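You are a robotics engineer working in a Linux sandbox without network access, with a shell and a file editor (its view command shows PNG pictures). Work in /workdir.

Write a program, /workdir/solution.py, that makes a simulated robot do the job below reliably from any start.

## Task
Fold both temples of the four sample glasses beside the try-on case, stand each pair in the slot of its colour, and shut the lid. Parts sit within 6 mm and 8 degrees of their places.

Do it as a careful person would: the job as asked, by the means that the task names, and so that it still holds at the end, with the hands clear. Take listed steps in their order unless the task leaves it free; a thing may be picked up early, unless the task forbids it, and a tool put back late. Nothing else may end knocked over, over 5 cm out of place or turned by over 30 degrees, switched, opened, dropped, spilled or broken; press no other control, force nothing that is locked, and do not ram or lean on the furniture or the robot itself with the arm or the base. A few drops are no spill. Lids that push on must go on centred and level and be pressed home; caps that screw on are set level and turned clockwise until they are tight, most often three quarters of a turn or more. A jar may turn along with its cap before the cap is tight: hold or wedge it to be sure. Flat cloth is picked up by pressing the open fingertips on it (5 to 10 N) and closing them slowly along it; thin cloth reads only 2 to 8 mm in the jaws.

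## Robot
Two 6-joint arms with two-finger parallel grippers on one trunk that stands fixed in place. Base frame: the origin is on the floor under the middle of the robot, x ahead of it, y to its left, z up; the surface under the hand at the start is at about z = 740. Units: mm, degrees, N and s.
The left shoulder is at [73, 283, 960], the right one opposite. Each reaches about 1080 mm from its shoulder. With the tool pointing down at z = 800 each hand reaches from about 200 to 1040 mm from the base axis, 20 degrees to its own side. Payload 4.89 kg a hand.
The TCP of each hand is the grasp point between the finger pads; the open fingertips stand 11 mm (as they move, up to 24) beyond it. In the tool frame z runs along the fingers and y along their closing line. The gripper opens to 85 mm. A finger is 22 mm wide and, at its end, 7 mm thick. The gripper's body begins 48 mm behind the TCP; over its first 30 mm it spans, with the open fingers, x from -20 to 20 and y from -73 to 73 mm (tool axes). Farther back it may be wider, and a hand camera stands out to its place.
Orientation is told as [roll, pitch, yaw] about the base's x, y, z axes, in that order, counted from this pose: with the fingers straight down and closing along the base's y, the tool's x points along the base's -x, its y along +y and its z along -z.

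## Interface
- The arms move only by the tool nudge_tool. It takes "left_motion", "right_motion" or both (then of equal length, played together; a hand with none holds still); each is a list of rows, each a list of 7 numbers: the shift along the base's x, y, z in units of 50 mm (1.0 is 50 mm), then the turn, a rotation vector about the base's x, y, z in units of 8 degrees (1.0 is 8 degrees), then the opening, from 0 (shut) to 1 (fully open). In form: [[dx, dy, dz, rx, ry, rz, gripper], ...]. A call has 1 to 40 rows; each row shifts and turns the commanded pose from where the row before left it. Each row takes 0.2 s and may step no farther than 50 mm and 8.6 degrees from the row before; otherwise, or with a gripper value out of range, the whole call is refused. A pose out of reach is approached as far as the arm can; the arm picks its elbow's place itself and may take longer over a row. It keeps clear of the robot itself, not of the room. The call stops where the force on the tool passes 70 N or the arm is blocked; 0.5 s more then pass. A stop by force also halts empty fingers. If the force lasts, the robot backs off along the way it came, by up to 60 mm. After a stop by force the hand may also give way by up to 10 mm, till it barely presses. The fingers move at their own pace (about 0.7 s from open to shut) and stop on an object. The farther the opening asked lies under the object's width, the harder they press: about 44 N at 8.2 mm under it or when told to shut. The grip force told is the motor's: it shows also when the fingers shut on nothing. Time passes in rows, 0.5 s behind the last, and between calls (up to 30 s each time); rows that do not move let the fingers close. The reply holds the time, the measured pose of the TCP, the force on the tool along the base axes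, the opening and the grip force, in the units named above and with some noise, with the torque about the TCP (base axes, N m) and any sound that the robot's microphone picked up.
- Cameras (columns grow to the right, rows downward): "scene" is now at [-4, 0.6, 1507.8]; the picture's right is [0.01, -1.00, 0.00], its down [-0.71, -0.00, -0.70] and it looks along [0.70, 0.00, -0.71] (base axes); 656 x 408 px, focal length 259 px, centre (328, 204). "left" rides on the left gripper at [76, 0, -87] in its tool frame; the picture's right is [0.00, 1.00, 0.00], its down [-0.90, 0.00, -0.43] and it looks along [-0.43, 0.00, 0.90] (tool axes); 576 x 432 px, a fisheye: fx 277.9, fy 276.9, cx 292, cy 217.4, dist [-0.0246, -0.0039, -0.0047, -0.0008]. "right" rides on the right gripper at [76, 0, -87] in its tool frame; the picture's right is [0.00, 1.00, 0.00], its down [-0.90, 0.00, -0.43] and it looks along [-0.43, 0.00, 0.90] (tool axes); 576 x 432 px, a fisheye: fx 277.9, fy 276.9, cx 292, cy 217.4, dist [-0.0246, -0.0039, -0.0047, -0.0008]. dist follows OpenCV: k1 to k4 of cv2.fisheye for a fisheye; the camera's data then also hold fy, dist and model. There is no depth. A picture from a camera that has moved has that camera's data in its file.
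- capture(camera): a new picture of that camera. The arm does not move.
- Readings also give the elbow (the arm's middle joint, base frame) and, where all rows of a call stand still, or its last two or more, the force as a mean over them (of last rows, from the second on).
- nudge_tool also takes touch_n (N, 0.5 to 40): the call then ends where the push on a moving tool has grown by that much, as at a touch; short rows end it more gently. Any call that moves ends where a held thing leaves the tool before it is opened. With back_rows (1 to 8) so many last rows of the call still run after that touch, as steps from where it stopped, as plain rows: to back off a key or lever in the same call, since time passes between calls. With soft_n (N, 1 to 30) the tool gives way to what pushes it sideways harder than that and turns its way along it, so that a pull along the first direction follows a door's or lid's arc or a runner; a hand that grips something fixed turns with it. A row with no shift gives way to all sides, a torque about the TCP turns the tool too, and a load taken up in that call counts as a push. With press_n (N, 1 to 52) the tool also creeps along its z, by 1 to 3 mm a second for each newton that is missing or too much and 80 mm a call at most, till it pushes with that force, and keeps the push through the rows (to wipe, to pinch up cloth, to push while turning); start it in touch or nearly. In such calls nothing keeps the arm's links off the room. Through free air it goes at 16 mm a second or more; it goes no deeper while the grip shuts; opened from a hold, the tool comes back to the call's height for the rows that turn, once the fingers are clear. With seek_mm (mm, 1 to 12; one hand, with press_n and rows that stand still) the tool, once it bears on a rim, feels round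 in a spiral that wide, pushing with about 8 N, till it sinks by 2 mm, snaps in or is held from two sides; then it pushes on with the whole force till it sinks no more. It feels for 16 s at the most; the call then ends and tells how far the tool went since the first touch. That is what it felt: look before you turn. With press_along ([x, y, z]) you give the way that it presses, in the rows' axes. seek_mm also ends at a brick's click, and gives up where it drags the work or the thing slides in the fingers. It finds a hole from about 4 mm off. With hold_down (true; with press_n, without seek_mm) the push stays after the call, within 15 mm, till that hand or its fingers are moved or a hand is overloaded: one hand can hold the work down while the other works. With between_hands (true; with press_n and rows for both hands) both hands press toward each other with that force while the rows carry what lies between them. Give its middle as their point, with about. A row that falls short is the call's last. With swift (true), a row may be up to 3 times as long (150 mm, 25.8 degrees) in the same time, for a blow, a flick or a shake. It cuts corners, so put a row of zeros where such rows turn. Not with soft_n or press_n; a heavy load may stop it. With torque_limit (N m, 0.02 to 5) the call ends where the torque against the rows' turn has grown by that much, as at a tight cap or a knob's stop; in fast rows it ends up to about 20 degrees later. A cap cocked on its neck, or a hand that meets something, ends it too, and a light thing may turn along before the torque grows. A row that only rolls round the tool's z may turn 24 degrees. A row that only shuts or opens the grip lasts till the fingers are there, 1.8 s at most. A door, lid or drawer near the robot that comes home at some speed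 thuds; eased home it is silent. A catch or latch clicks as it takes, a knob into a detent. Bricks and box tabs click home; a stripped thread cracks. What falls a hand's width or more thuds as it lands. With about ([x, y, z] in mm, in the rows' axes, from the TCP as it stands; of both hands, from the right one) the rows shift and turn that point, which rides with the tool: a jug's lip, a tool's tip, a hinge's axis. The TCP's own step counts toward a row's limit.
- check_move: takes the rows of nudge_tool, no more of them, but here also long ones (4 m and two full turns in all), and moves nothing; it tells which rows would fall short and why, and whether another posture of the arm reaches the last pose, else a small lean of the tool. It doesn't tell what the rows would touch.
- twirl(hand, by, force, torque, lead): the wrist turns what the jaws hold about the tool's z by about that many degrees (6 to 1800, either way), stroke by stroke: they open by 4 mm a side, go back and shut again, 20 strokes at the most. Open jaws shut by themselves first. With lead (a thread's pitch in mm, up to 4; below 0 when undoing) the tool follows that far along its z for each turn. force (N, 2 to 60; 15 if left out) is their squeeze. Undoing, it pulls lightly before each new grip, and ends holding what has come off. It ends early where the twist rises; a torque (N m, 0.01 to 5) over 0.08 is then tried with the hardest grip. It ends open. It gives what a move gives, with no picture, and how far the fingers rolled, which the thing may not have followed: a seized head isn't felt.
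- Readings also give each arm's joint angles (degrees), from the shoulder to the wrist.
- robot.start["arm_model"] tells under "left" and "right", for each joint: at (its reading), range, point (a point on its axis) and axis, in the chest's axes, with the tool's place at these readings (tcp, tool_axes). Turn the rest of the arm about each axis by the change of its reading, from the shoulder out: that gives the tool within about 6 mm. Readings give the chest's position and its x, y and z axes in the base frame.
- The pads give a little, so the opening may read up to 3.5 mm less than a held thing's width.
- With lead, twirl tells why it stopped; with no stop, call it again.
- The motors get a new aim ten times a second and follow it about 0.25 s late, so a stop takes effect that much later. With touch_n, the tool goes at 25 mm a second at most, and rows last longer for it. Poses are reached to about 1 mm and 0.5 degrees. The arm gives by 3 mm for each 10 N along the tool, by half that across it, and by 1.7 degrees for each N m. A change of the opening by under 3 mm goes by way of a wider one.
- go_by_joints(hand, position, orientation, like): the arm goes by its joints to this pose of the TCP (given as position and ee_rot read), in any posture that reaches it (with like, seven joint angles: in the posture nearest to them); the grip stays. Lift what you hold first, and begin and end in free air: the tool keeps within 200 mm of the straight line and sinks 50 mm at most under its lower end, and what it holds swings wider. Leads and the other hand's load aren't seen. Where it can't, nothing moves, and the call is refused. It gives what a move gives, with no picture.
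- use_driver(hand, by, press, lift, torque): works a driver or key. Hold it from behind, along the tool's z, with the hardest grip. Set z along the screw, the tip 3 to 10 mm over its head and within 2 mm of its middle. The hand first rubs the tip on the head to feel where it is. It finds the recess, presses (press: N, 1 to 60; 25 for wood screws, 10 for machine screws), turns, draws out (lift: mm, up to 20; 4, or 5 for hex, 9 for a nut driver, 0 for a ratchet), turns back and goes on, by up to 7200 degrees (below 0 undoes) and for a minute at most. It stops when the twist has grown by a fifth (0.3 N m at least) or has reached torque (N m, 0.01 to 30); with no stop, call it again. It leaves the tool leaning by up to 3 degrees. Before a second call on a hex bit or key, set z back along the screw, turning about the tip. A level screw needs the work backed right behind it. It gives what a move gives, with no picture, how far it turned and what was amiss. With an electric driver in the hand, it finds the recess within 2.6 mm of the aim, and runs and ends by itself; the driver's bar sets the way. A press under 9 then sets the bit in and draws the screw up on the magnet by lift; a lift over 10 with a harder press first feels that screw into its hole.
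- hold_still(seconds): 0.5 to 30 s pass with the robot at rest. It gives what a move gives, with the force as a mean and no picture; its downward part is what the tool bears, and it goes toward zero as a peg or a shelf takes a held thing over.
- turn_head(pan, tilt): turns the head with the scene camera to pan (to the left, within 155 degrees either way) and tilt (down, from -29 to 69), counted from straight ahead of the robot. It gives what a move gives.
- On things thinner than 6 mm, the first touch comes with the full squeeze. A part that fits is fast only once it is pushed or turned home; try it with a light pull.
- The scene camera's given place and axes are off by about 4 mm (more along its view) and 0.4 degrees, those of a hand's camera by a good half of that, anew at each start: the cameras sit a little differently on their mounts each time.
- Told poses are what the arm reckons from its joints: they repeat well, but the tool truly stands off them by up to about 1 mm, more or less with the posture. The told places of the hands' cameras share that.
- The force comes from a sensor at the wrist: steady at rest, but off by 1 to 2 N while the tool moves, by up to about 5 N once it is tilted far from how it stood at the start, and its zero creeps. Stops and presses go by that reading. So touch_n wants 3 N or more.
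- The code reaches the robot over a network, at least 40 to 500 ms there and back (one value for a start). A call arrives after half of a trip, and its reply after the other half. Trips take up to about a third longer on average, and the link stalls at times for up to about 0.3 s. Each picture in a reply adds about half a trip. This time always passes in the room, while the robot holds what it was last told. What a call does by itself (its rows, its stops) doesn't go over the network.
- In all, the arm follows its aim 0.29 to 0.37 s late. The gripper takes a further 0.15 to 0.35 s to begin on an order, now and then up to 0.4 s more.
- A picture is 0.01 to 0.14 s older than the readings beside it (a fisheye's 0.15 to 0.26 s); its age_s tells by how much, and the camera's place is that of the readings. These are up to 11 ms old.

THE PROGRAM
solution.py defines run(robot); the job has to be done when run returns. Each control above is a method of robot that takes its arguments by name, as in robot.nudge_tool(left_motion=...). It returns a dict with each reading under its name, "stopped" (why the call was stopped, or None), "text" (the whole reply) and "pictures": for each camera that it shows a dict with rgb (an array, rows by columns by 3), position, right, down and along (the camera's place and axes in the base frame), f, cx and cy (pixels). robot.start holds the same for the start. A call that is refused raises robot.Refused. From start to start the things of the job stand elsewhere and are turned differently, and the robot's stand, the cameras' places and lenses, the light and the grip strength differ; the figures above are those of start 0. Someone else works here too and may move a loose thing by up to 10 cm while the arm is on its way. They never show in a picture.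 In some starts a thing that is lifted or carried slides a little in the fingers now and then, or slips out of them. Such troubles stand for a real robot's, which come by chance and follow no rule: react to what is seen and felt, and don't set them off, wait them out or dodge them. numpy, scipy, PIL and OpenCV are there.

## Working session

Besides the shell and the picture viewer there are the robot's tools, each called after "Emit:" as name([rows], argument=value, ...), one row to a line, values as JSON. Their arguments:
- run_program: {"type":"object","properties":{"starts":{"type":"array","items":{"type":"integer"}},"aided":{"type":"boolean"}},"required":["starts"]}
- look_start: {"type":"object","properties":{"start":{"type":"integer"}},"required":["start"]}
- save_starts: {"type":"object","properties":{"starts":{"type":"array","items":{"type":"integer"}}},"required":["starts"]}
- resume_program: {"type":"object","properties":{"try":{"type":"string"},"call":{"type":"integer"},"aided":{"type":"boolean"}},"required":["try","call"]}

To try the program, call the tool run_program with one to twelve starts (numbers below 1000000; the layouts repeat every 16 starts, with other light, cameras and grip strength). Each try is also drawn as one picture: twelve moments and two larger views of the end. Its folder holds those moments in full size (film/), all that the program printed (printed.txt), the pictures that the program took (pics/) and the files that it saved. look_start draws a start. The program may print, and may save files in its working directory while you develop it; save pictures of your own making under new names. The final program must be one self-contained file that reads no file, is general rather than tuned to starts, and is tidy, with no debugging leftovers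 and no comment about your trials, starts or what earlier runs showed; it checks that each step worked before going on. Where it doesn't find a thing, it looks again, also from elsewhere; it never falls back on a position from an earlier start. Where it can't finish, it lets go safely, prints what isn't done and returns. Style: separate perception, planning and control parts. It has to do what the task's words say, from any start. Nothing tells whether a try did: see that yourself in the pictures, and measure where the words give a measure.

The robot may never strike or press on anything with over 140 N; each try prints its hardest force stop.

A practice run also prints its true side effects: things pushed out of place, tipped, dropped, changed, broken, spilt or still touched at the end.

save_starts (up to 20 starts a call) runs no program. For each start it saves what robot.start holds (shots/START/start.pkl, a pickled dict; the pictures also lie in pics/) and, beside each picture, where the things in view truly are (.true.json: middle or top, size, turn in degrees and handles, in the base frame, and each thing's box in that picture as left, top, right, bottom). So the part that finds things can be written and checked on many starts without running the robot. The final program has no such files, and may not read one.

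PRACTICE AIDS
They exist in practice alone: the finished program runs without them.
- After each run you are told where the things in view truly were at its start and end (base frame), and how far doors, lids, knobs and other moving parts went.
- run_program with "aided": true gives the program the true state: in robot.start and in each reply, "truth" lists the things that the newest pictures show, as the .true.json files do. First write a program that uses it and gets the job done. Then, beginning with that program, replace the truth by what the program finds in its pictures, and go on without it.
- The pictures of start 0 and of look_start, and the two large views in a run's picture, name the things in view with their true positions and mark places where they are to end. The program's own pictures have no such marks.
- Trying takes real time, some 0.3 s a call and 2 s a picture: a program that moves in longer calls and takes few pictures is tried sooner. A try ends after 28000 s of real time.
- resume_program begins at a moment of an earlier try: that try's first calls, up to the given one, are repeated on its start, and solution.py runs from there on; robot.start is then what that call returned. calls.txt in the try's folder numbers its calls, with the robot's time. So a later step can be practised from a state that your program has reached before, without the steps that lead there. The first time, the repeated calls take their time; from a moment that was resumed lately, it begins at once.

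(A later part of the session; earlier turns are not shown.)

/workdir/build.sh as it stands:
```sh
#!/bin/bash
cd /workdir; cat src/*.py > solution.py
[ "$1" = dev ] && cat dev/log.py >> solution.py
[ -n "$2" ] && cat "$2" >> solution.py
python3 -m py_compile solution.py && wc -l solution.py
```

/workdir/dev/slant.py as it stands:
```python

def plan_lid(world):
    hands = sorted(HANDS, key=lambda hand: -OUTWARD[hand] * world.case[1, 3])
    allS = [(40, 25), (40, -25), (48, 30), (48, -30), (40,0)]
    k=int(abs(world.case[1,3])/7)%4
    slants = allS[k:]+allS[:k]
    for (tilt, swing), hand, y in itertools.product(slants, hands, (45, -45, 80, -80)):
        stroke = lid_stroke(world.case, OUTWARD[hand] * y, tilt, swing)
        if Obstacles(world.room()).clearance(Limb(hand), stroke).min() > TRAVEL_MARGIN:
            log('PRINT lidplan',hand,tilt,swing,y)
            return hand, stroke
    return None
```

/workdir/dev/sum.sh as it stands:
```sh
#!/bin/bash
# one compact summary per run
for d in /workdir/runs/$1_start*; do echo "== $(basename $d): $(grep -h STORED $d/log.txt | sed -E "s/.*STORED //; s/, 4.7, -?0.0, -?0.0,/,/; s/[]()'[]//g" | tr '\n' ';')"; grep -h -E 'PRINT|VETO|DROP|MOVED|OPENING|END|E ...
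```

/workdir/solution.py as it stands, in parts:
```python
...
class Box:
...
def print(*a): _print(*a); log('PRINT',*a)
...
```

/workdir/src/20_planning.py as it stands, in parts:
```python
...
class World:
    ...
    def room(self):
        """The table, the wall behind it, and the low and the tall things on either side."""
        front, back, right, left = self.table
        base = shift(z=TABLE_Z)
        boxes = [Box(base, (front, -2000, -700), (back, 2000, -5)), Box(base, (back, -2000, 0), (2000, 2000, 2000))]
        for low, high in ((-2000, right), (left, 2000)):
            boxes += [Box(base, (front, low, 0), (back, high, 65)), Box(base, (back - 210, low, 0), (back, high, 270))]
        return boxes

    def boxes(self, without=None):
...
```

```bash
cd /workdir; dev/sum.sh 025 200; grep -h -A12 lidplan runs/025_start4[126]/log.txt | cut -c1-200
```

```text
== 025_start41: yellow, 0.6, 28.3, -179.9;teal, 0.5, -20.1, -179.9;purple, 0.1, -74.5, 0.6;red, -2.3, 76.3, -178.6;
[596s c271] PRINT lidplan right 48 -30 45
[645s c284] PRINT All four pairs are stored and the lid is shut.
[645s c284] END {'yellow', 'purple', 'teal', 'red'} True cpu 54
== 025_start42: teal, -0.6, -21.1, -179.7;yellow, -1.4, 21.3, 0.3;red, -0.9, 74.7, 178.5;purple, -0.2, -75.5, 1.2;
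[474s c275] PRINT lidplan right 48 -30 45
[516s c288] PRINT All four pairs are stored and the lid is shut.
[516s c288] END {'teal', 'yellow', 'purple', 'red'} True cpu 62
== 025_start44: yellow, 2.0, 27.4, 179.8;teal, -0.0, -26.9, 0.2;red, -0.3, 74.5, 179.8;purple, 0.3, -74.5, 1.2;
[576s c272] PRINT lidplan left 40 -25 45
[623s c285] PRINT All four pairs are stored and the lid is shut.
[623s c285] END {'purple', 'red', 'yellow', 'teal'} True cpu 61
== 025_start45: yellow, -0.8, 21.5, 0.1;teal, -1.2, -26.8, 0.3;red, -0.2, 76.6, 179.7;purple, -1.2, -76.1, 0.1;
[568s c301] PRINT lidplan left 40 -25 45
[610s c314] PRINT All four pairs are stored and the lid is shut.
[610s c314] END {'purple', 'teal', 'red', 'yellow'} True cpu 84
== 025_start46: yellow, 0.2, 28.5, -179.4;teal, -1.1, -22.4, 179.7;purple, -0.9, -74.9, 0.6;red, -1.0, 74.3, 179.7;
[57s c24]    OPENING left 7.5 -> 0.0 35.8 [608.2, 121.2, 763.7] yaw -4.1 lean 0.1 folds [-0.7, -1.3] rows 24 left
[57s c24] PRINT Trouble: the left hand was stopped: stopped in row 8 (left hand): the held thing left the tool; the commanded pose is now the measured one.
[102s c49]    OPENING right 7.5 -> 0.0 31.3 [581.9, 125.5, 763.5] yaw -17.7 lean 0.4 folds [-0.5, 0.7] rows 5 right
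[102s c49] PRINT Trouble: the yellow pair isn't in the fingers.
[596s c318] PRINT lidplan right 48 30 45
[639s c331] PRINT All four pairs are stored and the lid is shut.
[639s c331] END {'purple', 'teal', 'yellow', 'red'} True cpu 65
== 025_start49: yellow, -0.3, 26.2, 179.9;teal, 0.6, -22.1, 179.4;red, 1.9, 74.7, 178.6;purple, -0.0, -75.3, 0.8;
[423s c234]    OPENING right 7.7 -> 0.0 22.0 [593.0, 202.1, 763.5] yaw 1.0 lean 0.2 folds [-0.2, 2.4] rows 5 right
[423s c234] PRINT Trouble: the purple pair isn't in the fingers.
[568s c321] PRINT lidplan left 40 25 45
[610s c334] PRINT All four pairs are stored and the lid is shut.
[610s c334] END {'teal', 'red', 'yellow', 'purple'} True cpu 67
[596s c271] PRINT lidplan right 48 -30 45
[618s c276]    . right [777.4, -124.3, 931.0] F [2.3, 0.0, 0.0] o 0.0  : click
[637s c281]    . right [738.0, -72.2, 816.7] F [-0.4, 0.3, 0.8] o 0.0 TOUCH row 17  
[645s c284] PRINT All four pairs are stored and the lid is shut.
[645s c284] END {'yellow', 'purple', 'teal', 'red'} True cpu 54
--
[474s c275] PRINT lidplan right 48 -30 45
[493s c280]    . right [734.2, -99.1, 931.9] F [1.2, 0.2, 0.8] o 0.0  : click
[510s c285]    . right [682.8, -58.9, 817.0] F [0.4, 0.8, 2.3] o 0.0 TOUCH row 16  
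[516s c288] PRINT All four pairs are stored and the lid is shut.
[516s c288] END {'teal', 'yellow', 'purple', 'red'} True cpu 62
--
[596s c318] PRINT lidplan right 48 30 45
[615s c323]    . right [720.3, -83.6, 931.0] F [0.3, -0.3, -1.3] o 0.0  : click
[632s c328]    . right [689.1, -26.3, 816.9] F [-0.1, 0.0, 1.1] o 0.0 TOUCH row 16  
[639s c331] PRINT All four pairs are stored and the lid is shut.
[639s c331] END {'purple', 'teal', 'yellow', 'red'} True cpu 65
```

View /workdir/runs/025_start46/film.png

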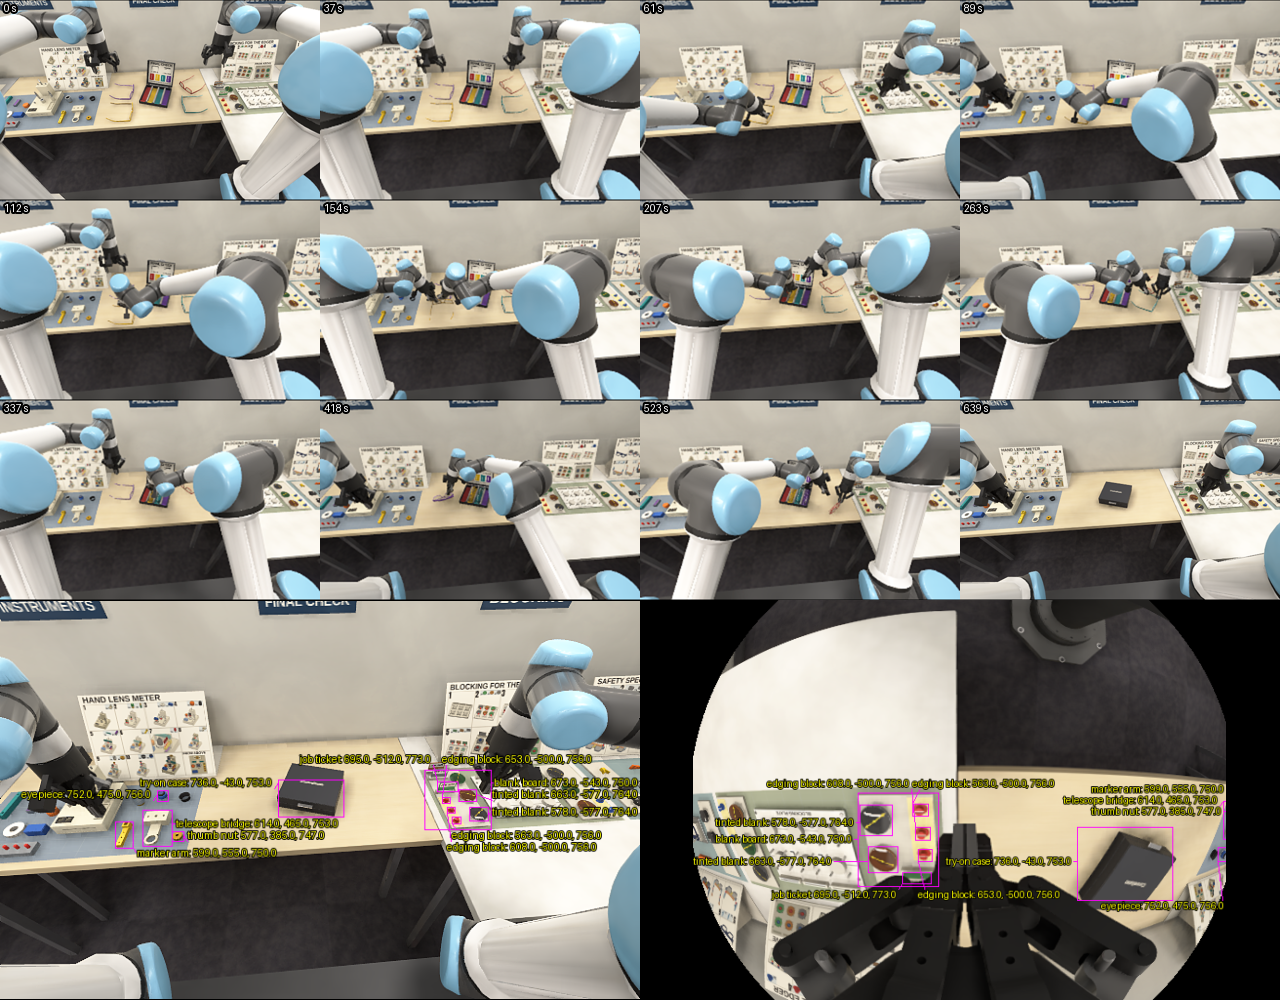

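```bash
cd /workdir && ./build.sh && awk 'length>116{print FILENAME": "FNR": "length}' solution.py; python3 -m pyflakes solution.py 2>&1 | head; grep -n -i -E 'truth|start [0-9]|trial|run[s]? [0-9]|debug|open\(|pickle|TODO' solution.py; python3 - <<'EOF'
import ast,re
src=open('/workdir/solution.py').read()
t=ast.parse(src)
names=set()
for n in ast.walk(t):
    if isinstance(n,(ast.FunctionDef,ast.ClassDef)): names.add(n.name)
for n in t.body:
    if isinstance(n,ast.Assign):
        for x in ast.walk(n.targets[0]):
            if isinstance(x,ast.Name): names.add(x.id)
print([n for n in names if len(re.findall(r'\b'+n+r'\b',src))<2])
EOF
```

```text
1665 solution.py
solution.py: 833: 119
python3.13: No module named pyflakes
374:        def errors(trial):
375:            return ((project(trial)[:, 0] - found) * normal).sum(1)
498:    values, on_edge = fit_edges(view.brightness, lambda trial: view.project(apply(pose(trial), samples)),
611:        def errors(trial):
612:            moved = model(trial).points(1.5)
[]
```

View /workdir/start0/pics/000_scene.png

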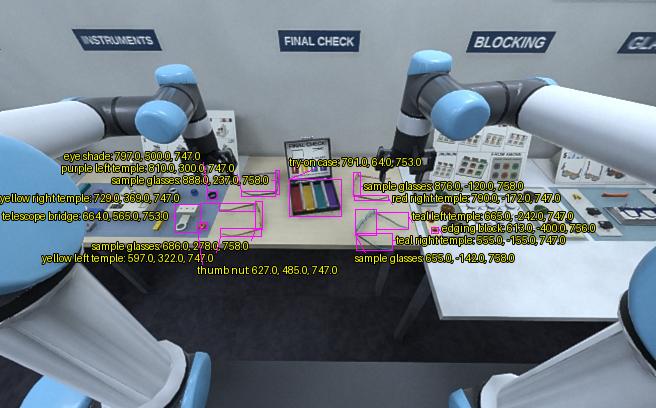

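```bash
cd /workdir && python3 - <<'EOF'
p='src/20_planning.py'; s=open(p).read()
old="""            boxes += [Box(base, (front, low, 0), (back, high, 65)), Box(base, (back - 210, low, 0), (back, high, 270))]
"""
new="""            boxes += [Box(base, (front, low, 0), (back, high, 65)),
                      Box(base, (back - 210, low, 0), (back, high, 270))]
"""
assert old in s
open(p,'w').write(s.replace(old,new))
EOF
./build.sh && cp solution.py dev/solution_v1.py
```

```text
1666 solution.py
```

Emit:
run_program(starts=[100,101,102,103,104,105,106,107])

```text
start 100: the program ran to its end; ended at 708 s after 336 calls; force stops 0; side effects: none; picture: runs/026_start100/film.png
truly, at the start (base frame, mm): try-on case middle [607.0, -76.0, 753.0], turned -88.0 degrees; sample glasses middle [840.0, -143.0, 758.0], turned 149.0 degrees; sample glasses middle [551.0, 120.0, 758.0], turned -16.0 degrees; sample glasses middle [597.0, -258.0, 758.0], turned 158.0 degrees; sample glasses middle [809.0, 12.0, 758.0], turned -50.0 degrees; teal left temple middle [635.0, -351.0, 747.0], turned to 0.0 degrees (shut 0.0, open 89.0); job ticket middle [715.0, -512.0, 773.0], turned -90.0 degrees; job ticket middle [750.0, -512.0, 773.0], turned -90.0 degrees; job ticket middle [645.0, -512.0, 773.0], turned -90.0 degrees; red left temple middle [864.0, -240.0, 747.0], turned to 0.0 degrees (shut 0.0, open 89.0); red right temple middle [744.0, -169.0, 747.0], turned to 0.0 degrees (shut 0.0, open 89.0); try-on case lid middle [750.0, -72.0, 842.0], turned to 112.0 degrees (shut 0.0, open 112.0); edging block middle [603.0, -500.0, 756.0], turned -90.0 degrees; yellow right temple middle [638.0, 169.0, 747.0], turned to 0.0 degrees (shut 0.0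, open 89.0); yellow left temple middle [503.0, 208.0, 747.0], turned to 0.0 degrees (shut 0.0, open 89.0); tinted blank middle [698.0, -577.0, 764.0], turned -30.0 degrees
truly, at the end (base frame, mm): try-on case middle [607.0, -75.0, 753.0], turned -88.0 degrees; sample glasses middle [606.0, -6.0, 763.0], turned 2.0 degrees; sample glasses middle [606.0, -55.0, 763.0], turned 2.0 degrees; sample glasses middle [609.0, -103.0, 763.0], turned 2.0 degrees; sample glasses middle [608.0, -150.0, 763.0], turned 1.0 degrees; edging block middle [513.0, -500.0, 756.0], turned -90.0 degrees; thumb nut middle [527.0, 385.0, 747.0], turned -90.0 degrees; edging block middle [558.0, -500.0, 756.0], turned -90.0 degrees; tinted blank middle [528.0, -577.0, 764.0], turned -55.0 degrees; telescope bridge middle [564.0, 465.0, 753.0], turned -90.0 degrees; edging block middle [603.0, -500.0, 756.0], turned -90.0 degrees; marker arm middle [549.0, 555.0, 750.0], turned -90.0 degrees; job ticket middle [645.0, -512.0, 773.0], turned -90.0 degrees; tinted blank middle [613.0, -577.0, 764.0], turned -115.0 degrees; blank board middle [623.0, -543.0, 750.0], turned -90.0 degrees; eyepiece middle [702.0, 475.0, 756.0], turned -90.0 degrees
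truly, parts that move: teal left temple turns from 0 (shut) to 89 (open) degrees: 0 at the start, 0 to 85.2 on the way, 85.2 at the end; red left temple turns from 0 (shut) to 89 (open) degrees: 0 at the start, 0 to 85.2 on the way, 85.2 at the end; red right temple turns from 0 (shut) to 89 (open) degrees: 0 at the start, 0 to 89 on the way, 89 at the end; try-on case lid turns from 0 (shut) to 112 (open) degrees: 112 at the start, -0 to 112 on the way, -0 at the end; yellow right temple turns from 0 (shut) to 89 (open) degrees: 0 at the start, 0 to 89 on the way, 89 at the end; yellow left temple turns from 0 (shut) to 89 (open) degrees: 0 at the start, 0 to 85.2 on the way, 85.2 at the end; purple left temple turns from 0 (shut) to 89 (open) degrees: -0 at the start, -0 to 89 on the way, 89 at the end; purple right temple turns from 0 (shut) to 89 (open) degrees: -0 at the start, -0 to 85.2 on the way, 85.2 at the end
All four pairs are stored and the lid is shut.

start 101: the program ran to its end; ended at 552 s after 284 calls; force stops 0; side effects: none; picture: runs/026_start101/film.png
truly, at the start (base frame, mm): try-on case middle [669.0, -33.0, 753.0], turned -43.0 degrees; sample glasses middle [741.0, -225.0, 758.0], turned 175.0 degrees; sample glasses middle [551.0, 172.0, 758.0], turned 5.0 degrees; sample glasses middle [552.0, -210.0, 758.0], turned 178.0 degrees; sample glasses middle [773.0, 178.0, 758.0], turned 3.0 degrees; teal left temple middle [619.0, -284.0, 747.0], turned to 0.0 degrees (shut 0.0, open 89.0); red right temple middle [665.0, -290.0, 747.0], turned to 0.0 degrees (shut 0.0, open 89.0); yellow right temple middle [615.0, 249.0, 747.0], turned to -0.0 degrees (shut 0.0, open 89.0); teal right temple middle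 [479.0, -279.0, 747.0], turned to 0.0 degrees (shut 0.0, open 89.0); purple left temple middle [700.0, 246.0, 747.0], turned to 0.0 degrees (shut 0.0, open 89.0); red left temple middle [805.0, -302.0, 747.0], turned to 0.0 degrees (shut 0.0, open 89.0); yellow left temple middle [475.0, 237.0, 747.0], turned to -0.0 degrees (shut 0.0, open 89.0); job ticket middle [645.0, -462.0, 773.0], turned -90.0 degrees; try-on case lid middle [766.0, 71.0, 842.0], turned to 112.0 degrees (shut 0.0, open 112.0); edging block middle [603.0, -450.0, 756.0], turned -90.0 degrees; job ticket middle [715.0, -462.0, 773.0], turned -90.0 degrees
truly, at the end (base frame, mm): try-on case middle [669.0, -33.0, 753.0], turned -43.0 degrees; sample glasses middle [614.0, 17.0, 763.0], turned -134.0 degrees; sample glasses middle [649.0, -14.0, 763.0], turned -133.0 degrees; sample glasses middle [684.0, -48.0, 763.0], turned -133.0 degrees; sample glasses middle [719.0, -81.0, 763.0], turned -133.0 degrees; edging block middle [513.0, -450.0, 756.0], turned -90.0 degrees; thumb nut middle [527.0, 435.0, 747.0], turned -90.0 degrees; tinted blank middle [528.0, -527.0, 764.0], turned -55.0 degrees; edging block middle [558.0, -450.0, 756.0], turned -90.0 degrees; edging block middle [603.0, -450.0, 756.0], turned -90.0 degrees; telescope bridge middle [564.0, 515.0, 753.0], turned -90.0 degrees; job ticket middle [645.0, -462.0, 773.0], turned -90.0 degrees; tinted blank middle [613.0, -527.0, 764.0], turned -115.0 degrees; blank board middle [623.0, -493.0, 750.0], turned -90.0 degrees; marker arm middle [549.0, 605.0, 750.0], turned -90.0 degrees; job ticket middle [715.0, -462.0, 773.0], turned -90.0 degrees
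truly, parts that move: teal left temple turns from 0 (shut) to 89 (open) degrees: 0 at the start, 0 to 89 on the way, 89 at the end; red right temple turns from 0 (shut) to 89 (open) degrees: 0 at the start, 0 to 85.2 on the way, 85.2 at the end; yellow right temple turns from 0 (shut) to 89 (open) degrees: -0 at the start, -0 to 85.2 on the way, 85.2 at the end; teal right temple turns from 0 (shut) to 89 (open) degrees: 0 at the start, 0 to 85.2 on the way, 85.2 at the end; purple left temple turns from 0 (shut) to 89 (open) degrees: 0 at the start, 0 to 89 on the way, 89 at the end; red left temple turns from 0 (shut) to 89 (open) degrees: 0 at the start, 0 to 89 on the way, 89 at the end; yellow left temple turns from 0 (shut) to 89 (open) degrees: -0 at the start, -0 to 89 on the way, 89 at the end; try-on case lid turns from 0 (shut) to 112 (open) degrees: 112 at the start, -0 to 112 on the way, -0 at the end
All four pairs are stored and the lid is shut.

start 102: the program ran to its end; ended at 671 s after 336 calls; force stops 0; side effects: none; picture: runs/026_start102/film.png
truly, at the start (base frame, mm): try-on case middle [689.0, 33.0, 753.0], turned -107.0 degrees; sample glasses middle [829.0, -121.0, 758.0], turned 174.0 degrees; sample glasses middle [609.0, 194.0, 758.0], turned -7.0 degrees; sample glasses middle [620.0, -158.0, 758.0], turned 163.0 degrees; sample glasses middle [898.0, 134.0, 758.0], turned 34.0 degrees; teal right temple middle [532.0, -207.0, 747.0], turned to 0.0 degrees (shut 0.0, open 89.0); yellow left temple middle [548.0, 274.0, 747.0], turned to 0.0 degrees (shut 0.0, open 89.0); yellow right temple middle [687.0, 256.0, 747.0], turned to 0.0 degrees (shut 0.0, open 89.0); teal left temple middle [666.0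, -247.0, 747.0], turned to 0.0 degrees (shut 0.0, open 89.0); thumb nut middle [577.0, 435.0, 747.0], turned -90.0 degrees; red right temple middle [752.0, -185.0, 747.0], turned to 0.0 degrees (shut 0.0, open 89.0); try-on case lid middle [825.0, -8.0, 842.0], turned to 112.0 degrees (shut 0.0, open 112.0); purple left temple middle [800.0, 154.0, 747.0], turned to 0.0 degrees (shut 0.0, open 89.0); edging block middle [563.0, -450.0, 756.0], turned -90.0 degrees; edging block middle [608.0, -450.0, 756.0], turned -90.0 degrees; eye shade middle [747.0, 450.0, 747.0], turned -90.0 degrees
truly, at the end (base frame, mm): try-on case middle [689.0, 33.0, 753.0], turned -107.0 degrees; sample glasses middle [708.0, 100.0, 763.0], turned -17.0 degrees; sample glasses middle [693.0, 53.0, 763.0], turned -16.0 degrees; sample glasses middle [681.0, 7.0, 763.0], turned -17.0 degrees; sample glasses middle [666.0, -39.0, 763.0], turned -16.0 degrees; edging block middle [563.0, -450.0, 756.0], turned -90.0 degrees; thumb nut middle [577.0, 435.0, 747.0], turned -90.0 degrees; tinted blank middle [578.0, -527.0, 764.0], turned -55.0 degrees; edging block middle [608.0, -450.0, 756.0], turned -90.0 degrees; edging block middle [653.0, -450.0, 756.0], turned -90.0 degrees; telescope bridge middle [614.0, 515.0, 753.0], turned -90.0 degrees; tinted blank middle [663.0, -527.0, 764.0], turned -115.0 degrees; job ticket middle [695.0, -462.0, 773.0], turned -90.0 degrees; marker arm middle [599.0, 605.0, 750.0], turned -90.0 degrees; blank board middle [673.0, -493.0, 750.0], turned -90.0 degrees; job ticket middle [765.0, -462.0, 773.0], turned -90.0 degrees
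truly, parts that move: teal right temple turns from 0 (shut) to 89 (open) degrees: 0 at the start, 0 to 89 on the way, 89 at the end; yellow left temple turns from 0 (shut) to 89 (open) degrees: 0 at the start, 0 to 85.2 on the way, 85.2 at the end; yellow right temple turns from 0 (shut) to 89 (open) degrees: 0 at the start, 0 to 89 on the way, 89 at the end; teal left temple turns from 0 (shut) to 89 (open) degrees: 0 at the start, 0 to 85.2 on the way, 85.2 at the end; red right temple turns from 0 (shut) to 89 (open) degrees: 0 at the start, 0 to 85.2 on the way, 85.2 at the end; try-on case lid turns from 0 (shut) to 112 (open) degrees: 112 at the start, -0 to 112 on the way, -0 at the end; purple left temple turns from 0 (shut) to 89 (open) degrees: 0 at the start, 0 to 85.2 on the way, 85.2 at the end; purple right temple turns from 0 (shut) to 89 (open) degrees: 0 at the start, 0 to 89 on the way, 89 at the end
All four pairs are stored and the lid is shut.

start 103: the program ran to its end; ended at 623 s after 312 calls; force stops 0; side effects: none; picture: runs/026_start103/film.png
truly, at the start (base frame, mm): try-on case middle [694.0, -10.0, 753.0], turned -93.0 degrees; sample glasses middle [907.0, -95.0, 758.0], turned 157.0 degrees; sample glasses middle [626.0, 168.0, 758.0], turned -1.0 degrees; sample glasses middle [681.0, -231.0, 758.0], turned -130.0 degrees; sample glasses middle [900.0, 155.0, 758.0], turned -8.0 degrees; teal right temple middle [691.0, -330.0, 747.0], turned to -0.0 degrees (shut 0.0, open 89.0); job ticket middle [695.0, -462.0, 773.0], turned -90.0 degrees; edging block middle [653.0, -450.0, 756.0], turned -90.0 degrees; edging block middle [608.0, -450.0, 756.0], turned -90.0 degrees; edging block middle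 [563.0, -450.0, 756.0], turned -90.0 degrees; teal left temple middle [781.0, -223.0, 747.0], turned to -0.0 degrees (shut 0.0, open 89.0); job ticket middle [765.0, -462.0, 773.0], turned -90.0 degrees; yellow left temple middle [557.0, 241.0, 747.0], turned to 0.0 degrees (shut 0.0, open 89.0); yellow right temple middle [697.0, 238.0, 747.0], turned to 0.0 degrees (shut 0.0, open 89.0); job ticket middle [800.0, -462.0, 773.0], turned -90.0 degrees; blank board middle [673.0, -493.0, 750.0], turned -90.0 degrees
truly, at the end (base frame, mm): try-on case middle [694.0, -10.0, 753.0], turned -93.0 degrees; sample glasses middle [697.0, 59.0, 763.0], turned -2.0 degrees; sample glasses middle [695.0, 12.0, 763.0], turned -3.0 degrees; sample glasses middle [691.0, -31.0, 763.0], turned 177.0 degrees; sample glasses middle [688.0, -84.0, 763.0], turned -2.0 degrees; edging block middle [563.0, -450.0, 756.0], turned -90.0 degrees; thumb nut middle [577.0, 435.0, 747.0], turned -90.0 degrees; tinted blank middle [578.0, -527.0, 764.0], turned -55.0 degrees; edging block middle [608.0, -450.0, 756.0], turned -90.0 degrees; edging block middle [653.0, -450.0, 756.0], turned -90.0 degrees; telescope bridge middle [614.0, 515.0, 753.0], turned -90.0 degrees; tinted blank middle [663.0, -527.0, 764.0], turned -115.0 degrees; job ticket middle [695.0, -462.0, 773.0], turned -90.0 degrees; marker arm middle [599.0, 605.0, 750.0], turned -90.0 degrees; blank board middle [673.0, -493.0, 750.0], turned -90.0 degrees; job ticket middle [765.0, -462.0, 773.0], turned -90.0 degrees
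truly, parts that move: teal right temple turns from 0 (shut) to 89 (open) degrees: -0 at the start, -0 to 85.2 on the way, 85.2 at the end; teal left temple turns from 0 (shut) to 89 (open) degrees: -0 at the start, -0 to 89 on the way, 89 at the end; yellow left temple turns from 0 (shut) to 89 (open) degrees: 0 at the start, 0 to 85.3 on the way, 85.2 at the end; yellow right temple turns from 0 (shut) to 89 (open) degrees: 0 at the start, 0 to 89 on the way, 89 at the end; purple left temple turns from 0 (shut) to 89 (open) degrees: 0 at the start, 0 to 85.3 on the way, 85.2 at the end; try-on case lid turns from 0 (shut) to 112 (open) degrees: 112 at the start, -0 to 112 on the way, -0 at the end; purple right temple turns from 0 (shut) to 89 (open) degrees: 0 at the start, 0 to 89 on the way, 89 at the end; red left temple turns from 0 (shut) to 89 (open) degrees: 0 at the start, 0 to 85.2 on the way, 85.2 at the end
All four pairs are stored and the lid is shut.

start 104: the program ran to its end; ended at 497 s after 291 calls; force stops 0; side effects: none; picture: runs/026_start104/film.png
truly, at the start (base frame, mm): try-on case middle [670.0, 56.0, 753.0], turned -63.0 degrees; sample glasses middle [846.0, -125.0, 758.0], turned 170.0 degrees; sample glasses middle [578.0, 261.0, 758.0], turned 33.0 degrees; sample glasses middle [688.0, -183.0, 758.0], turned 174.0 degrees; sample glasses middle [731.0, 281.0, 758.0], turned 9.0 degrees; teal right temple middle [611.0, -246.0, 747.0], turned to 0.1 degrees (shut 0.0, open 89.0); edging block middle [513.0, -400.0, 756.0], turned -90.0 degrees; edging block middle [558.0, -400.0, 756.0], turned -90.0 degrees; yellow right temple middle [598.0, 359.0, 747.0], turned to 0.0 degrees (shut 0.0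, open 89.0); edging block middle [603.0, -400.0, 756.0], turned -90.0 degrees; purple left temple middle [651.0, 340.0, 747.0], turned to 0.0 degrees (shut 0.0, open 89.0); job ticket middle [645.0, -412.0, 773.0], turned -90.0 degrees; yellow left temple middle [481.0, 283.0, 747.0], turned to 0.0 degrees (shut 0.0, open 89.0); teal left temple middle [750.0, -262.0, 747.0], turned to -0.0 degrees (shut 0.0, open 89.0); red right temple middle [765.0, -183.0, 747.0], turned to 0.4 degrees (shut 0.0, open 89.0); try-on case lid middle [797.0, 121.0, 842.0], turned to 112.0 degrees (shut 0.0, open 112.0)
truly, at the end (base frame, mm): try-on case middle [670.0, 56.0, 753.0], turned -63.0 degrees; tinted blank middle [528.0, -477.0, 764.0], turned -55.0 degrees; edging block middle [513.0, -400.0, 756.0], turned -90.0 degrees; thumb nut middle [527.0, 485.0, 747.0], turned -90.0 degrees; edging block middle [558.0, -400.0, 756.0], turned -90.0 degrees; edging block middle [603.0, -400.0, 756.0], turned -90.0 degrees; tinted blank middle [613.0, -477.0, 764.0], turned -115.0 degrees; job ticket middle [645.0, -412.0, 773.0], turned -90.0 degrees; blank board middle [623.0, -443.0, 750.0], turned -90.0 degrees; telescope bridge middle [564.0, 565.0, 753.0], turned -90.0 degrees; tinted blank middle [698.0, -477.0, 764.0], turned -30.0 degrees; job ticket middle [715.0, -412.0, 773.0], turned -90.0 degrees; marker arm middle [549.0, 655.0, 750.0], turned -90.0 degrees; eye shade middle [697.0, 500.0, 747.0], turned -90.0 degrees; job ticket middle [750.0, -412.0, 773.0], turned -90.0 degrees; eyepiece middle [702.0, 575.0, 756.0], turned -90.0 degrees
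truly, parts that move: teal right temple turns from 0 (shut) to 89 (open) degrees: 0.1 at the start, 0.1 to 85.2 on the way, 85.2 at the end; yellow right temple turns from 0 (shut) to 89 (open) degrees: 0 at the start, 0 to 85.2 on the way, 85.2 at the end; purple left temple turns from 0 (shut) to 89 (open) degrees: 0 at the start, 0 to 85.2 on the way, 85.2 at the end; yellow left temple turns from 0 (shut) to 89 (open) degrees: 0 at the start, 0 to 89 on the way, 89 at the end; teal left temple turns from 0 (shut) to 89 (open) degrees: -0 at the start, -0 to 89 on the way, 89 at the end; red right temple turns from 0 (shut) to 89 (open) degrees: 0.4 at the start, 0.4 to 85.2 on the way, 85.2 at the end; try-on case lid turns from 0 (shut) to 112 (open) degrees: 112 at the start, -0 to 112 on the way, -0 at the end; purple right temple turns from 0 (shut) to 89 (open) degrees: 0 at the start, 0 to 89 on the way, 89 at the end
All four pairs are stored and the lid is shut.

start 105: the program ran to its end; ended at 534 s after 284 calls; force stops 0; side effects: none; picture: runs/026_start105/film.png
truly, at the start (base frame, mm): try-on case middle [788.0, -79.0, 753.0], turned -97.0 degrees; sample glasses middle [905.0, -314.0, 758.0], turned -156.0 degrees; sample glasses middle [682.0, 144.0, 758.0], turned 27.0 degrees; sample glasses middle [706.0, -277.0, 758.0], turned 179.0 degrees; sample glasses middle [864.0, 122.0, 758.0], turned -18.0 degrees; yellow left temple middle [587.0, 175.0, 747.0], turned to -0.0 degrees (shut 0.0, open 89.0); yellow right temple middle [711.0, 239.0, 747.0], turned to -0.0 degrees (shut 0.0, open 89.0); teal right temple middle [635.0, -347.0, 747.0], turned to -0.0 degrees (shut 0.0, open 89.0); thumb nut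 middle [627.0, 335.0, 747.0], turned -90.0 degrees; purple left temple middle [819.0, 212.0, 747.0], turned to 0.0 degrees (shut 0.0, open 89.0); edging block middle [613.0, -550.0, 756.0], turned -90.0 degrees; teal left temple middle [775.0, -350.0, 747.0], turned to -0.0 degrees (shut 0.0, open 89.0); edging block middle [658.0, -550.0, 756.0], turned -90.0 degrees; edging block middle [703.0, -550.0, 756.0], turned -90.0 degrees; telescope bridge middle [664.0, 415.0, 753.0], turned -90.0 degrees; job ticket middle [745.0, -562.0, 773.0], turned -90.0 degrees
truly, at the end (base frame, mm): try-on case middle [788.0, -79.0, 753.0], turned -97.0 degrees; sample glasses middle [796.0, -5.0, 763.0], turned 173.0 degrees; sample glasses middle [792.0, -52.0, 763.0], turned 173.0 degrees; sample glasses middle [786.0, -99.0, 763.0], turned 174.0 degrees; sample glasses middle [780.0, -153.0, 763.0], turned -6.0 degrees; edging block middle [613.0, -550.0, 756.0], turned -90.0 degrees; thumb nut middle [627.0, 335.0, 747.0], turned -90.0 degrees; marker arm middle [649.0, 505.0, 750.0], turned -90.0 degrees; edging block middle [658.0, -550.0, 756.0], turned -90.0 degrees; telescope bridge middle [664.0, 415.0, 753.0], turned -90.0 degrees; tinted blank middle [628.0, -627.0, 764.0], turned -55.0 degrees; edging block middle [703.0, -550.0, 756.0], turned -90.0 degrees; job ticket middle [745.0, -562.0, 773.0], turned -90.0 degrees; tinted blank middle [713.0, -627.0, 764.0], turned -115.0 degrees; blank board middle [723.0, -593.0, 750.0], turned -90.0 degrees; eyepiece middle [802.0, 425.0, 756.0], turned -90.0 degrees
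truly, parts that move: yellow left temple turns from 0 (shut) to 89 (open) degrees: -0 at the start, -0 to 89 on the way, 89 at the end; yellow right temple turns from 0 (shut) to 89 (open) degrees: -0 at the start, -0 to 85.2 on the way, 85.2 at the end; teal right temple turns from 0 (shut) to 89 (open) degrees: -0 at the start, -0 to 85.2 on the way, 85.1 at the end; purple left temple turns from 0 (shut) to 89 (open) degrees: 0 at the start, 0 to 85.2 on the way, 85.2 at the end; teal left temple turns from 0 (shut) to 89 (open) degrees: -0 at the start, -0 to 89 on the way, 89 at the end; purple right temple turns from 0 (shut) to 89 (open) degrees: 0 at the start, 0 to 89 on the way, 89 at the end; try-on case lid turns from 0 (shut) to 112 (open) degrees: 112 at the start, -0 to 112 on the way, -0 at the end; red right temple turns from 0 (shut) to 89 (open) degrees: 0 at the start, 0 to 85.2 on the way, 85.2 at the end
All four pairs are stored and the lid is shut.

start 106: the program ran to its end; ended at 551 s after 295 calls; force stops 0; side effects: none; picture: runs/026_start106/film.png
truly, at the start (base frame, mm): try-on case middle [734.0, -53.0, 753.0], turned -83.0 degrees; sample glasses middle [786.0, -254.0, 758.0], turned 170.0 degrees; sample glasses middle [636.0, 173.0, 758.0], turned 10.0 degrees; sample glasses middle [598.0, -256.0, 758.0], turned -168.0 degrees; sample glasses middle [819.0, 130.0, 758.0], turned 1.0 degrees; yellow right temple middle [692.0, 256.0, 747.0], turned to 0.0 degrees (shut 0.0, open 89.0); purple left temple middle [748.0, 201.0, 747.0], turned to -0.0 degrees (shut 0.0, open 89.0); yellow left temple middle [554.0, 231.0, 747.0], turned to 0.0 degrees (shut 0.0, open 89.0); teal right temple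 middle [544.0, -340.0, 747.0], turned to 0.0 degrees (shut 0.0, open 89.0); eye shade middle [747.0, 400.0, 747.0], turned -90.0 degrees; teal left temple middle [681.0, -311.0, 747.0], turned to 0.0 degrees (shut 0.0, open 89.0); thumb nut middle [577.0, 385.0, 747.0], turned -90.0 degrees; red right temple middle [705.0, -312.0, 747.0], turned to 0.0 degrees (shut 0.0, open 89.0); edging block middle [608.0, -500.0, 756.0], turned -90.0 degrees; edging block middle [563.0, -500.0, 756.0], turned -90.0 degrees; job ticket middle [695.0, -512.0, 773.0], turned -90.0 degrees
truly, at the end (base frame, mm): try-on case middle [734.0, -53.0, 753.0], turned -83.0 degrees; sample glasses middle [725.0, 22.0, 763.0], turned -173.0 degrees; sample glasses middle [732.0, -32.0, 763.0], turned 8.0 degrees; sample glasses middle [737.0, -74.0, 763.0], turned -173.0 degrees; sample glasses middle [744.0, -127.0, 763.0], turned 8.0 degrees; edging block middle [563.0, -500.0, 756.0], turned -90.0 degrees; thumb nut middle [577.0, 385.0, 747.0], turned -90.0 degrees; edging block middle [608.0, -500.0, 756.0], turned -90.0 degrees; tinted blank middle [578.0, -577.0, 764.0], turned -55.0 degrees; telescope bridge middle [614.0, 465.0, 753.0], turned -90.0 degrees; marker arm middle [599.0, 555.0, 750.0], turned -90.0 degrees; edging block middle [653.0, -500.0, 756.0], turned -90.0 degrees; job ticket middle [695.0, -512.0, 773.0], turned -90.0 degrees; tinted blank middle [663.0, -577.0, 764.0], turned -115.0 degrees; blank board middle [673.0, -543.0, 750.0], turned -90.0 degrees; eyepiece middle [752.0, 475.0, 756.0], turned -90.0 degrees
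truly, parts that move: yellow right temple turns from 0 (shut) to 89 (open) degrees: 0 at the start, 0 to 89 on the way, 89 at the end; purple left temple turns from 0 (shut) to 89 (open) degrees: -0 at the start, -0 to 85.2 on the way, 85.2 at the end; yellow left temple turns from 0 (shut) to 89 (open) degrees: 0 at the start, 0 to 85.2 on the way, 85.1 at the end; teal right temple turns from 0 (shut) to 89 (open) degrees: 0 at the start, 0 to 85.2 on the way, 85.2 at the end; teal left temple turns from 0 (shut) to 89 (open) degrees: 0 at the start, 0 to 89 on the way, 89 at the end; red right temple turns from 0 (shut) to 89 (open) degrees: 0 at the start, 0 to 85.2 on the way, 85.2 at the end; try-on case lid turns from 0 (shut) to 112 (open) degrees: 112 at the start, -0 to 112 on the way, -0 at the end; purple right temple turns from 0 (shut) to 89 (open) degrees: -0 at the start, -0 to 89 on the way, 89 at the end
All four pairs are stored and the lid is shut.

start 107: the program ran to its end; ended at 557 s after 284 calls; force stops 0; side effects: none; picture: runs/026_start107/film.png
truly, at the start (base frame, mm): try-on case middle [781.0, 41.0, 753.0], turned -98.0 degrees; sample glasses middle [828.0, -149.0, 758.0], turned -140.0 degrees; sample glasses middle [660.0, 244.0, 758.0], turned 24.0 degrees; sample glasses middle [675.0, -137.0, 758.0], turned 153.0 degrees; sample glasses middle [845.0, 265.0, 758.0], turned -17.0 degrees; yellow left temple middle [567.0, 280.0, 747.0], turned to 0.0 degrees (shut 0.0, open 89.0); yellow right temple middle [695.0, 337.0, 747.0], turned to 0.0 degrees (shut 0.0, open 89.0); teal right temple middle [580.0, -169.0, 747.0], turned to 0.0 degrees (shut 0.0, open 89.0); teal left temple middle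 [706.0, -232.0, 747.0], turned to 0.0 degrees (shut 0.0, open 89.0); thumb nut middle [627.0, 485.0, 747.0], turned -90.0 degrees; purple left temple middle [799.0, 354.0, 747.0], turned to 0.0 degrees (shut 0.0, open 89.0); edging block middle [613.0, -400.0, 756.0], turned -90.0 degrees; edging block middle [658.0, -400.0, 756.0], turned -90.0 degrees; red right temple middle [820.0, -249.0, 747.0], turned to 0.0 degrees (shut 0.0, open 89.0); edging block middle [703.0, -400.0, 756.0], turned -90.0 degrees; job ticket middle [745.0, -412.0, 773.0], turned -90.0 degrees
truly, at the end (base frame, mm): try-on case middle [781.0, 41.0, 753.0], turned -98.0 degrees; edging block middle [613.0, -400.0, 756.0], turned -90.0 degrees; tinted blank middle [628.0, -477.0, 764.0], turned -55.0 degrees; thumb nut middle [627.0, 485.0, 747.0], turned -90.0 degrees; edging block middle [658.0, -400.0, 756.0], turned -90.0 degrees; edging block middle [703.0, -400.0, 756.0], turned -90.0 degrees; tinted blank middle [713.0, -477.0, 764.0], turned -115.0 degrees; job ticket middle [745.0, -412.0, 773.0], turned -90.0 degrees; telescope bridge middle [664.0, 565.0, 753.0], turned -90.0 degrees; blank board middle [723.0, -443.0, 750.0], turned -90.0 degrees; marker arm middle [649.0, 655.0, 750.0], turned -90.0 degrees; tinted blank middle [798.0, -477.0, 764.0], turned -30.0 degrees; job ticket middle [815.0, -412.0, 773.0], turned -90.0 degrees
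truly, parts that move: yellow left temple turns from 0 (shut) to 89 (open) degrees: 0 at the start, 0 to 89 on the way, 89 at the end; yellow right temple turns from 0 (shut) to 89 (open) degrees: 0 at the start, 0 to 85.2 on the way, 85.2 at the end; teal right temple turns from 0 (shut) to 89 (open) degrees: 0 at the start, 0 to 89 on the way, 89 at the end; teal left temple turns from 0 (shut) to 89 (open) degrees: 0 at the start, 0 to 85.2 on the way, 85.2 at the end; purple left temple turns from 0 (shut) to 89 (open) degrees: 0 at the start, 0 to 85.2 on the way, 85.1 at the end; red right temple turns from 0 (shut) to 89 (open) degrees: 0 at the start, 0 to 85.2 on the way, 85.2 at the end; purple right temple turns from 0 (shut) to 89 (open) degrees: 0 at the start, 0 to 89 on the way, 89 at the end; try-on case lid turns from 0 (shut) to 112 (open) degrees: 112 at the start, -0 to 112 on the way, -0 at the end
All four pairs are stored and the lid is shut.
```

```bash
cd /workdir; ls runs/026_start104 runs/026_start104/pics | tail -22; cat tile.py; tail -5 runs/026_start104/calls.txt | cut -c1-200; cat runs/026_start104/pics/$(ls runs/026_start104/pics | grep json | tail -1) | head -c 700
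```

```text
275_right.json
275_right.png
278_left.json
278_left.png
279_right.json
279_right.png
284_left.json
284_left.png
285_right.json
285_right.png
292_right.json
292_right.png
299_left.json
299_left.png
300_right.json
300_right.png
310_left.json
310_left.png
315_right.json
315_right.png
323_left.json
323_left.png
import sys,cv2,numpy as np
out=sys.argv[1];cols=int(sys.argv[2]);sc=float(sys.argv[3]);ims=[]
for f in sys.argv[4:]:
    im=cv2.imread(f); im=cv2.resize(im,None,fx=sc,fy=sc,interpolation=cv2.INTER_CUBIC if sc>1 else cv2.INTER_AREA)
    cv2.putText(im,f.split('/')[-1][:-4],(4,14),0,0.5,(0,255,0),1); ims.append(im)
h=max(i.shape[0] for i in ims);w=max(i.shape[1] for i in ims)
ims=[cv2.copyMakeBorder(i,0,h-i.shape[0],0,w-i.shape[1],0) for i in ims]
while len(ims)%cols: ims.append(np.zeros_like(ims[0]))
cv2.imwrite(out,np.vstack([np.hstack(ims[i:i+cols]) for i in range(0,len(ims),cols)]))
287 487.4 s nudge_tool
288 491.2 s nudge_tool
289 494.2 s nudge_tool
290 494.3 s check_move
291 497.3 s nudge_tool
{"position": [558.0, -0.2, 1062.1], "right": [-0.4521, 0.892, 0.0017], "down": [0.8053, 0.4073, 0.4308], "along": [0.3835, 0.1961, -0.9024], "f": 277.9, "cx": 292.0, "cy": 217.4, "fy": 276.9, "dist": [-0.0246, -0.0039, -0.0047, -0.0008], "model": "fisheye", "age_s": 0.162}
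```

```bash
cd /workdir && cat > dev/lastviews.sh <<'EOF'
#!/bin/bash
# the two side views before the lid, cropped, for the given run folders
python3 - "$@" <<'PY'
import sys,glob,cv2,numpy as np
rows=[]
for d in sys.argv[1:]:
    fs=sorted(glob.glob(d+'/pics/*.png'))[-3:-1]
    ims=[]
    for f in fs:
        im=cv2.imread(f)[40:280,150:430]; im=cv2.resize(im,None,fx=2,fy=2,interpolation=cv2.INTER_CUBIC)
        cv2.putText(im,d.split('_')[-1]+' '+f.split('/')[-1][:-4],(4,14),0,0.5,(0,255,0),1); ims.append(im)
    rows.append(np.hstack(ims))
cv2.imwrite('/workdir/last.png',np.vstack(rows))
PY
EOF
chmod +x dev/lastviews.sh; dev/lastviews.sh runs/026_start104 runs/026_start107
```

```text
(no output)
```

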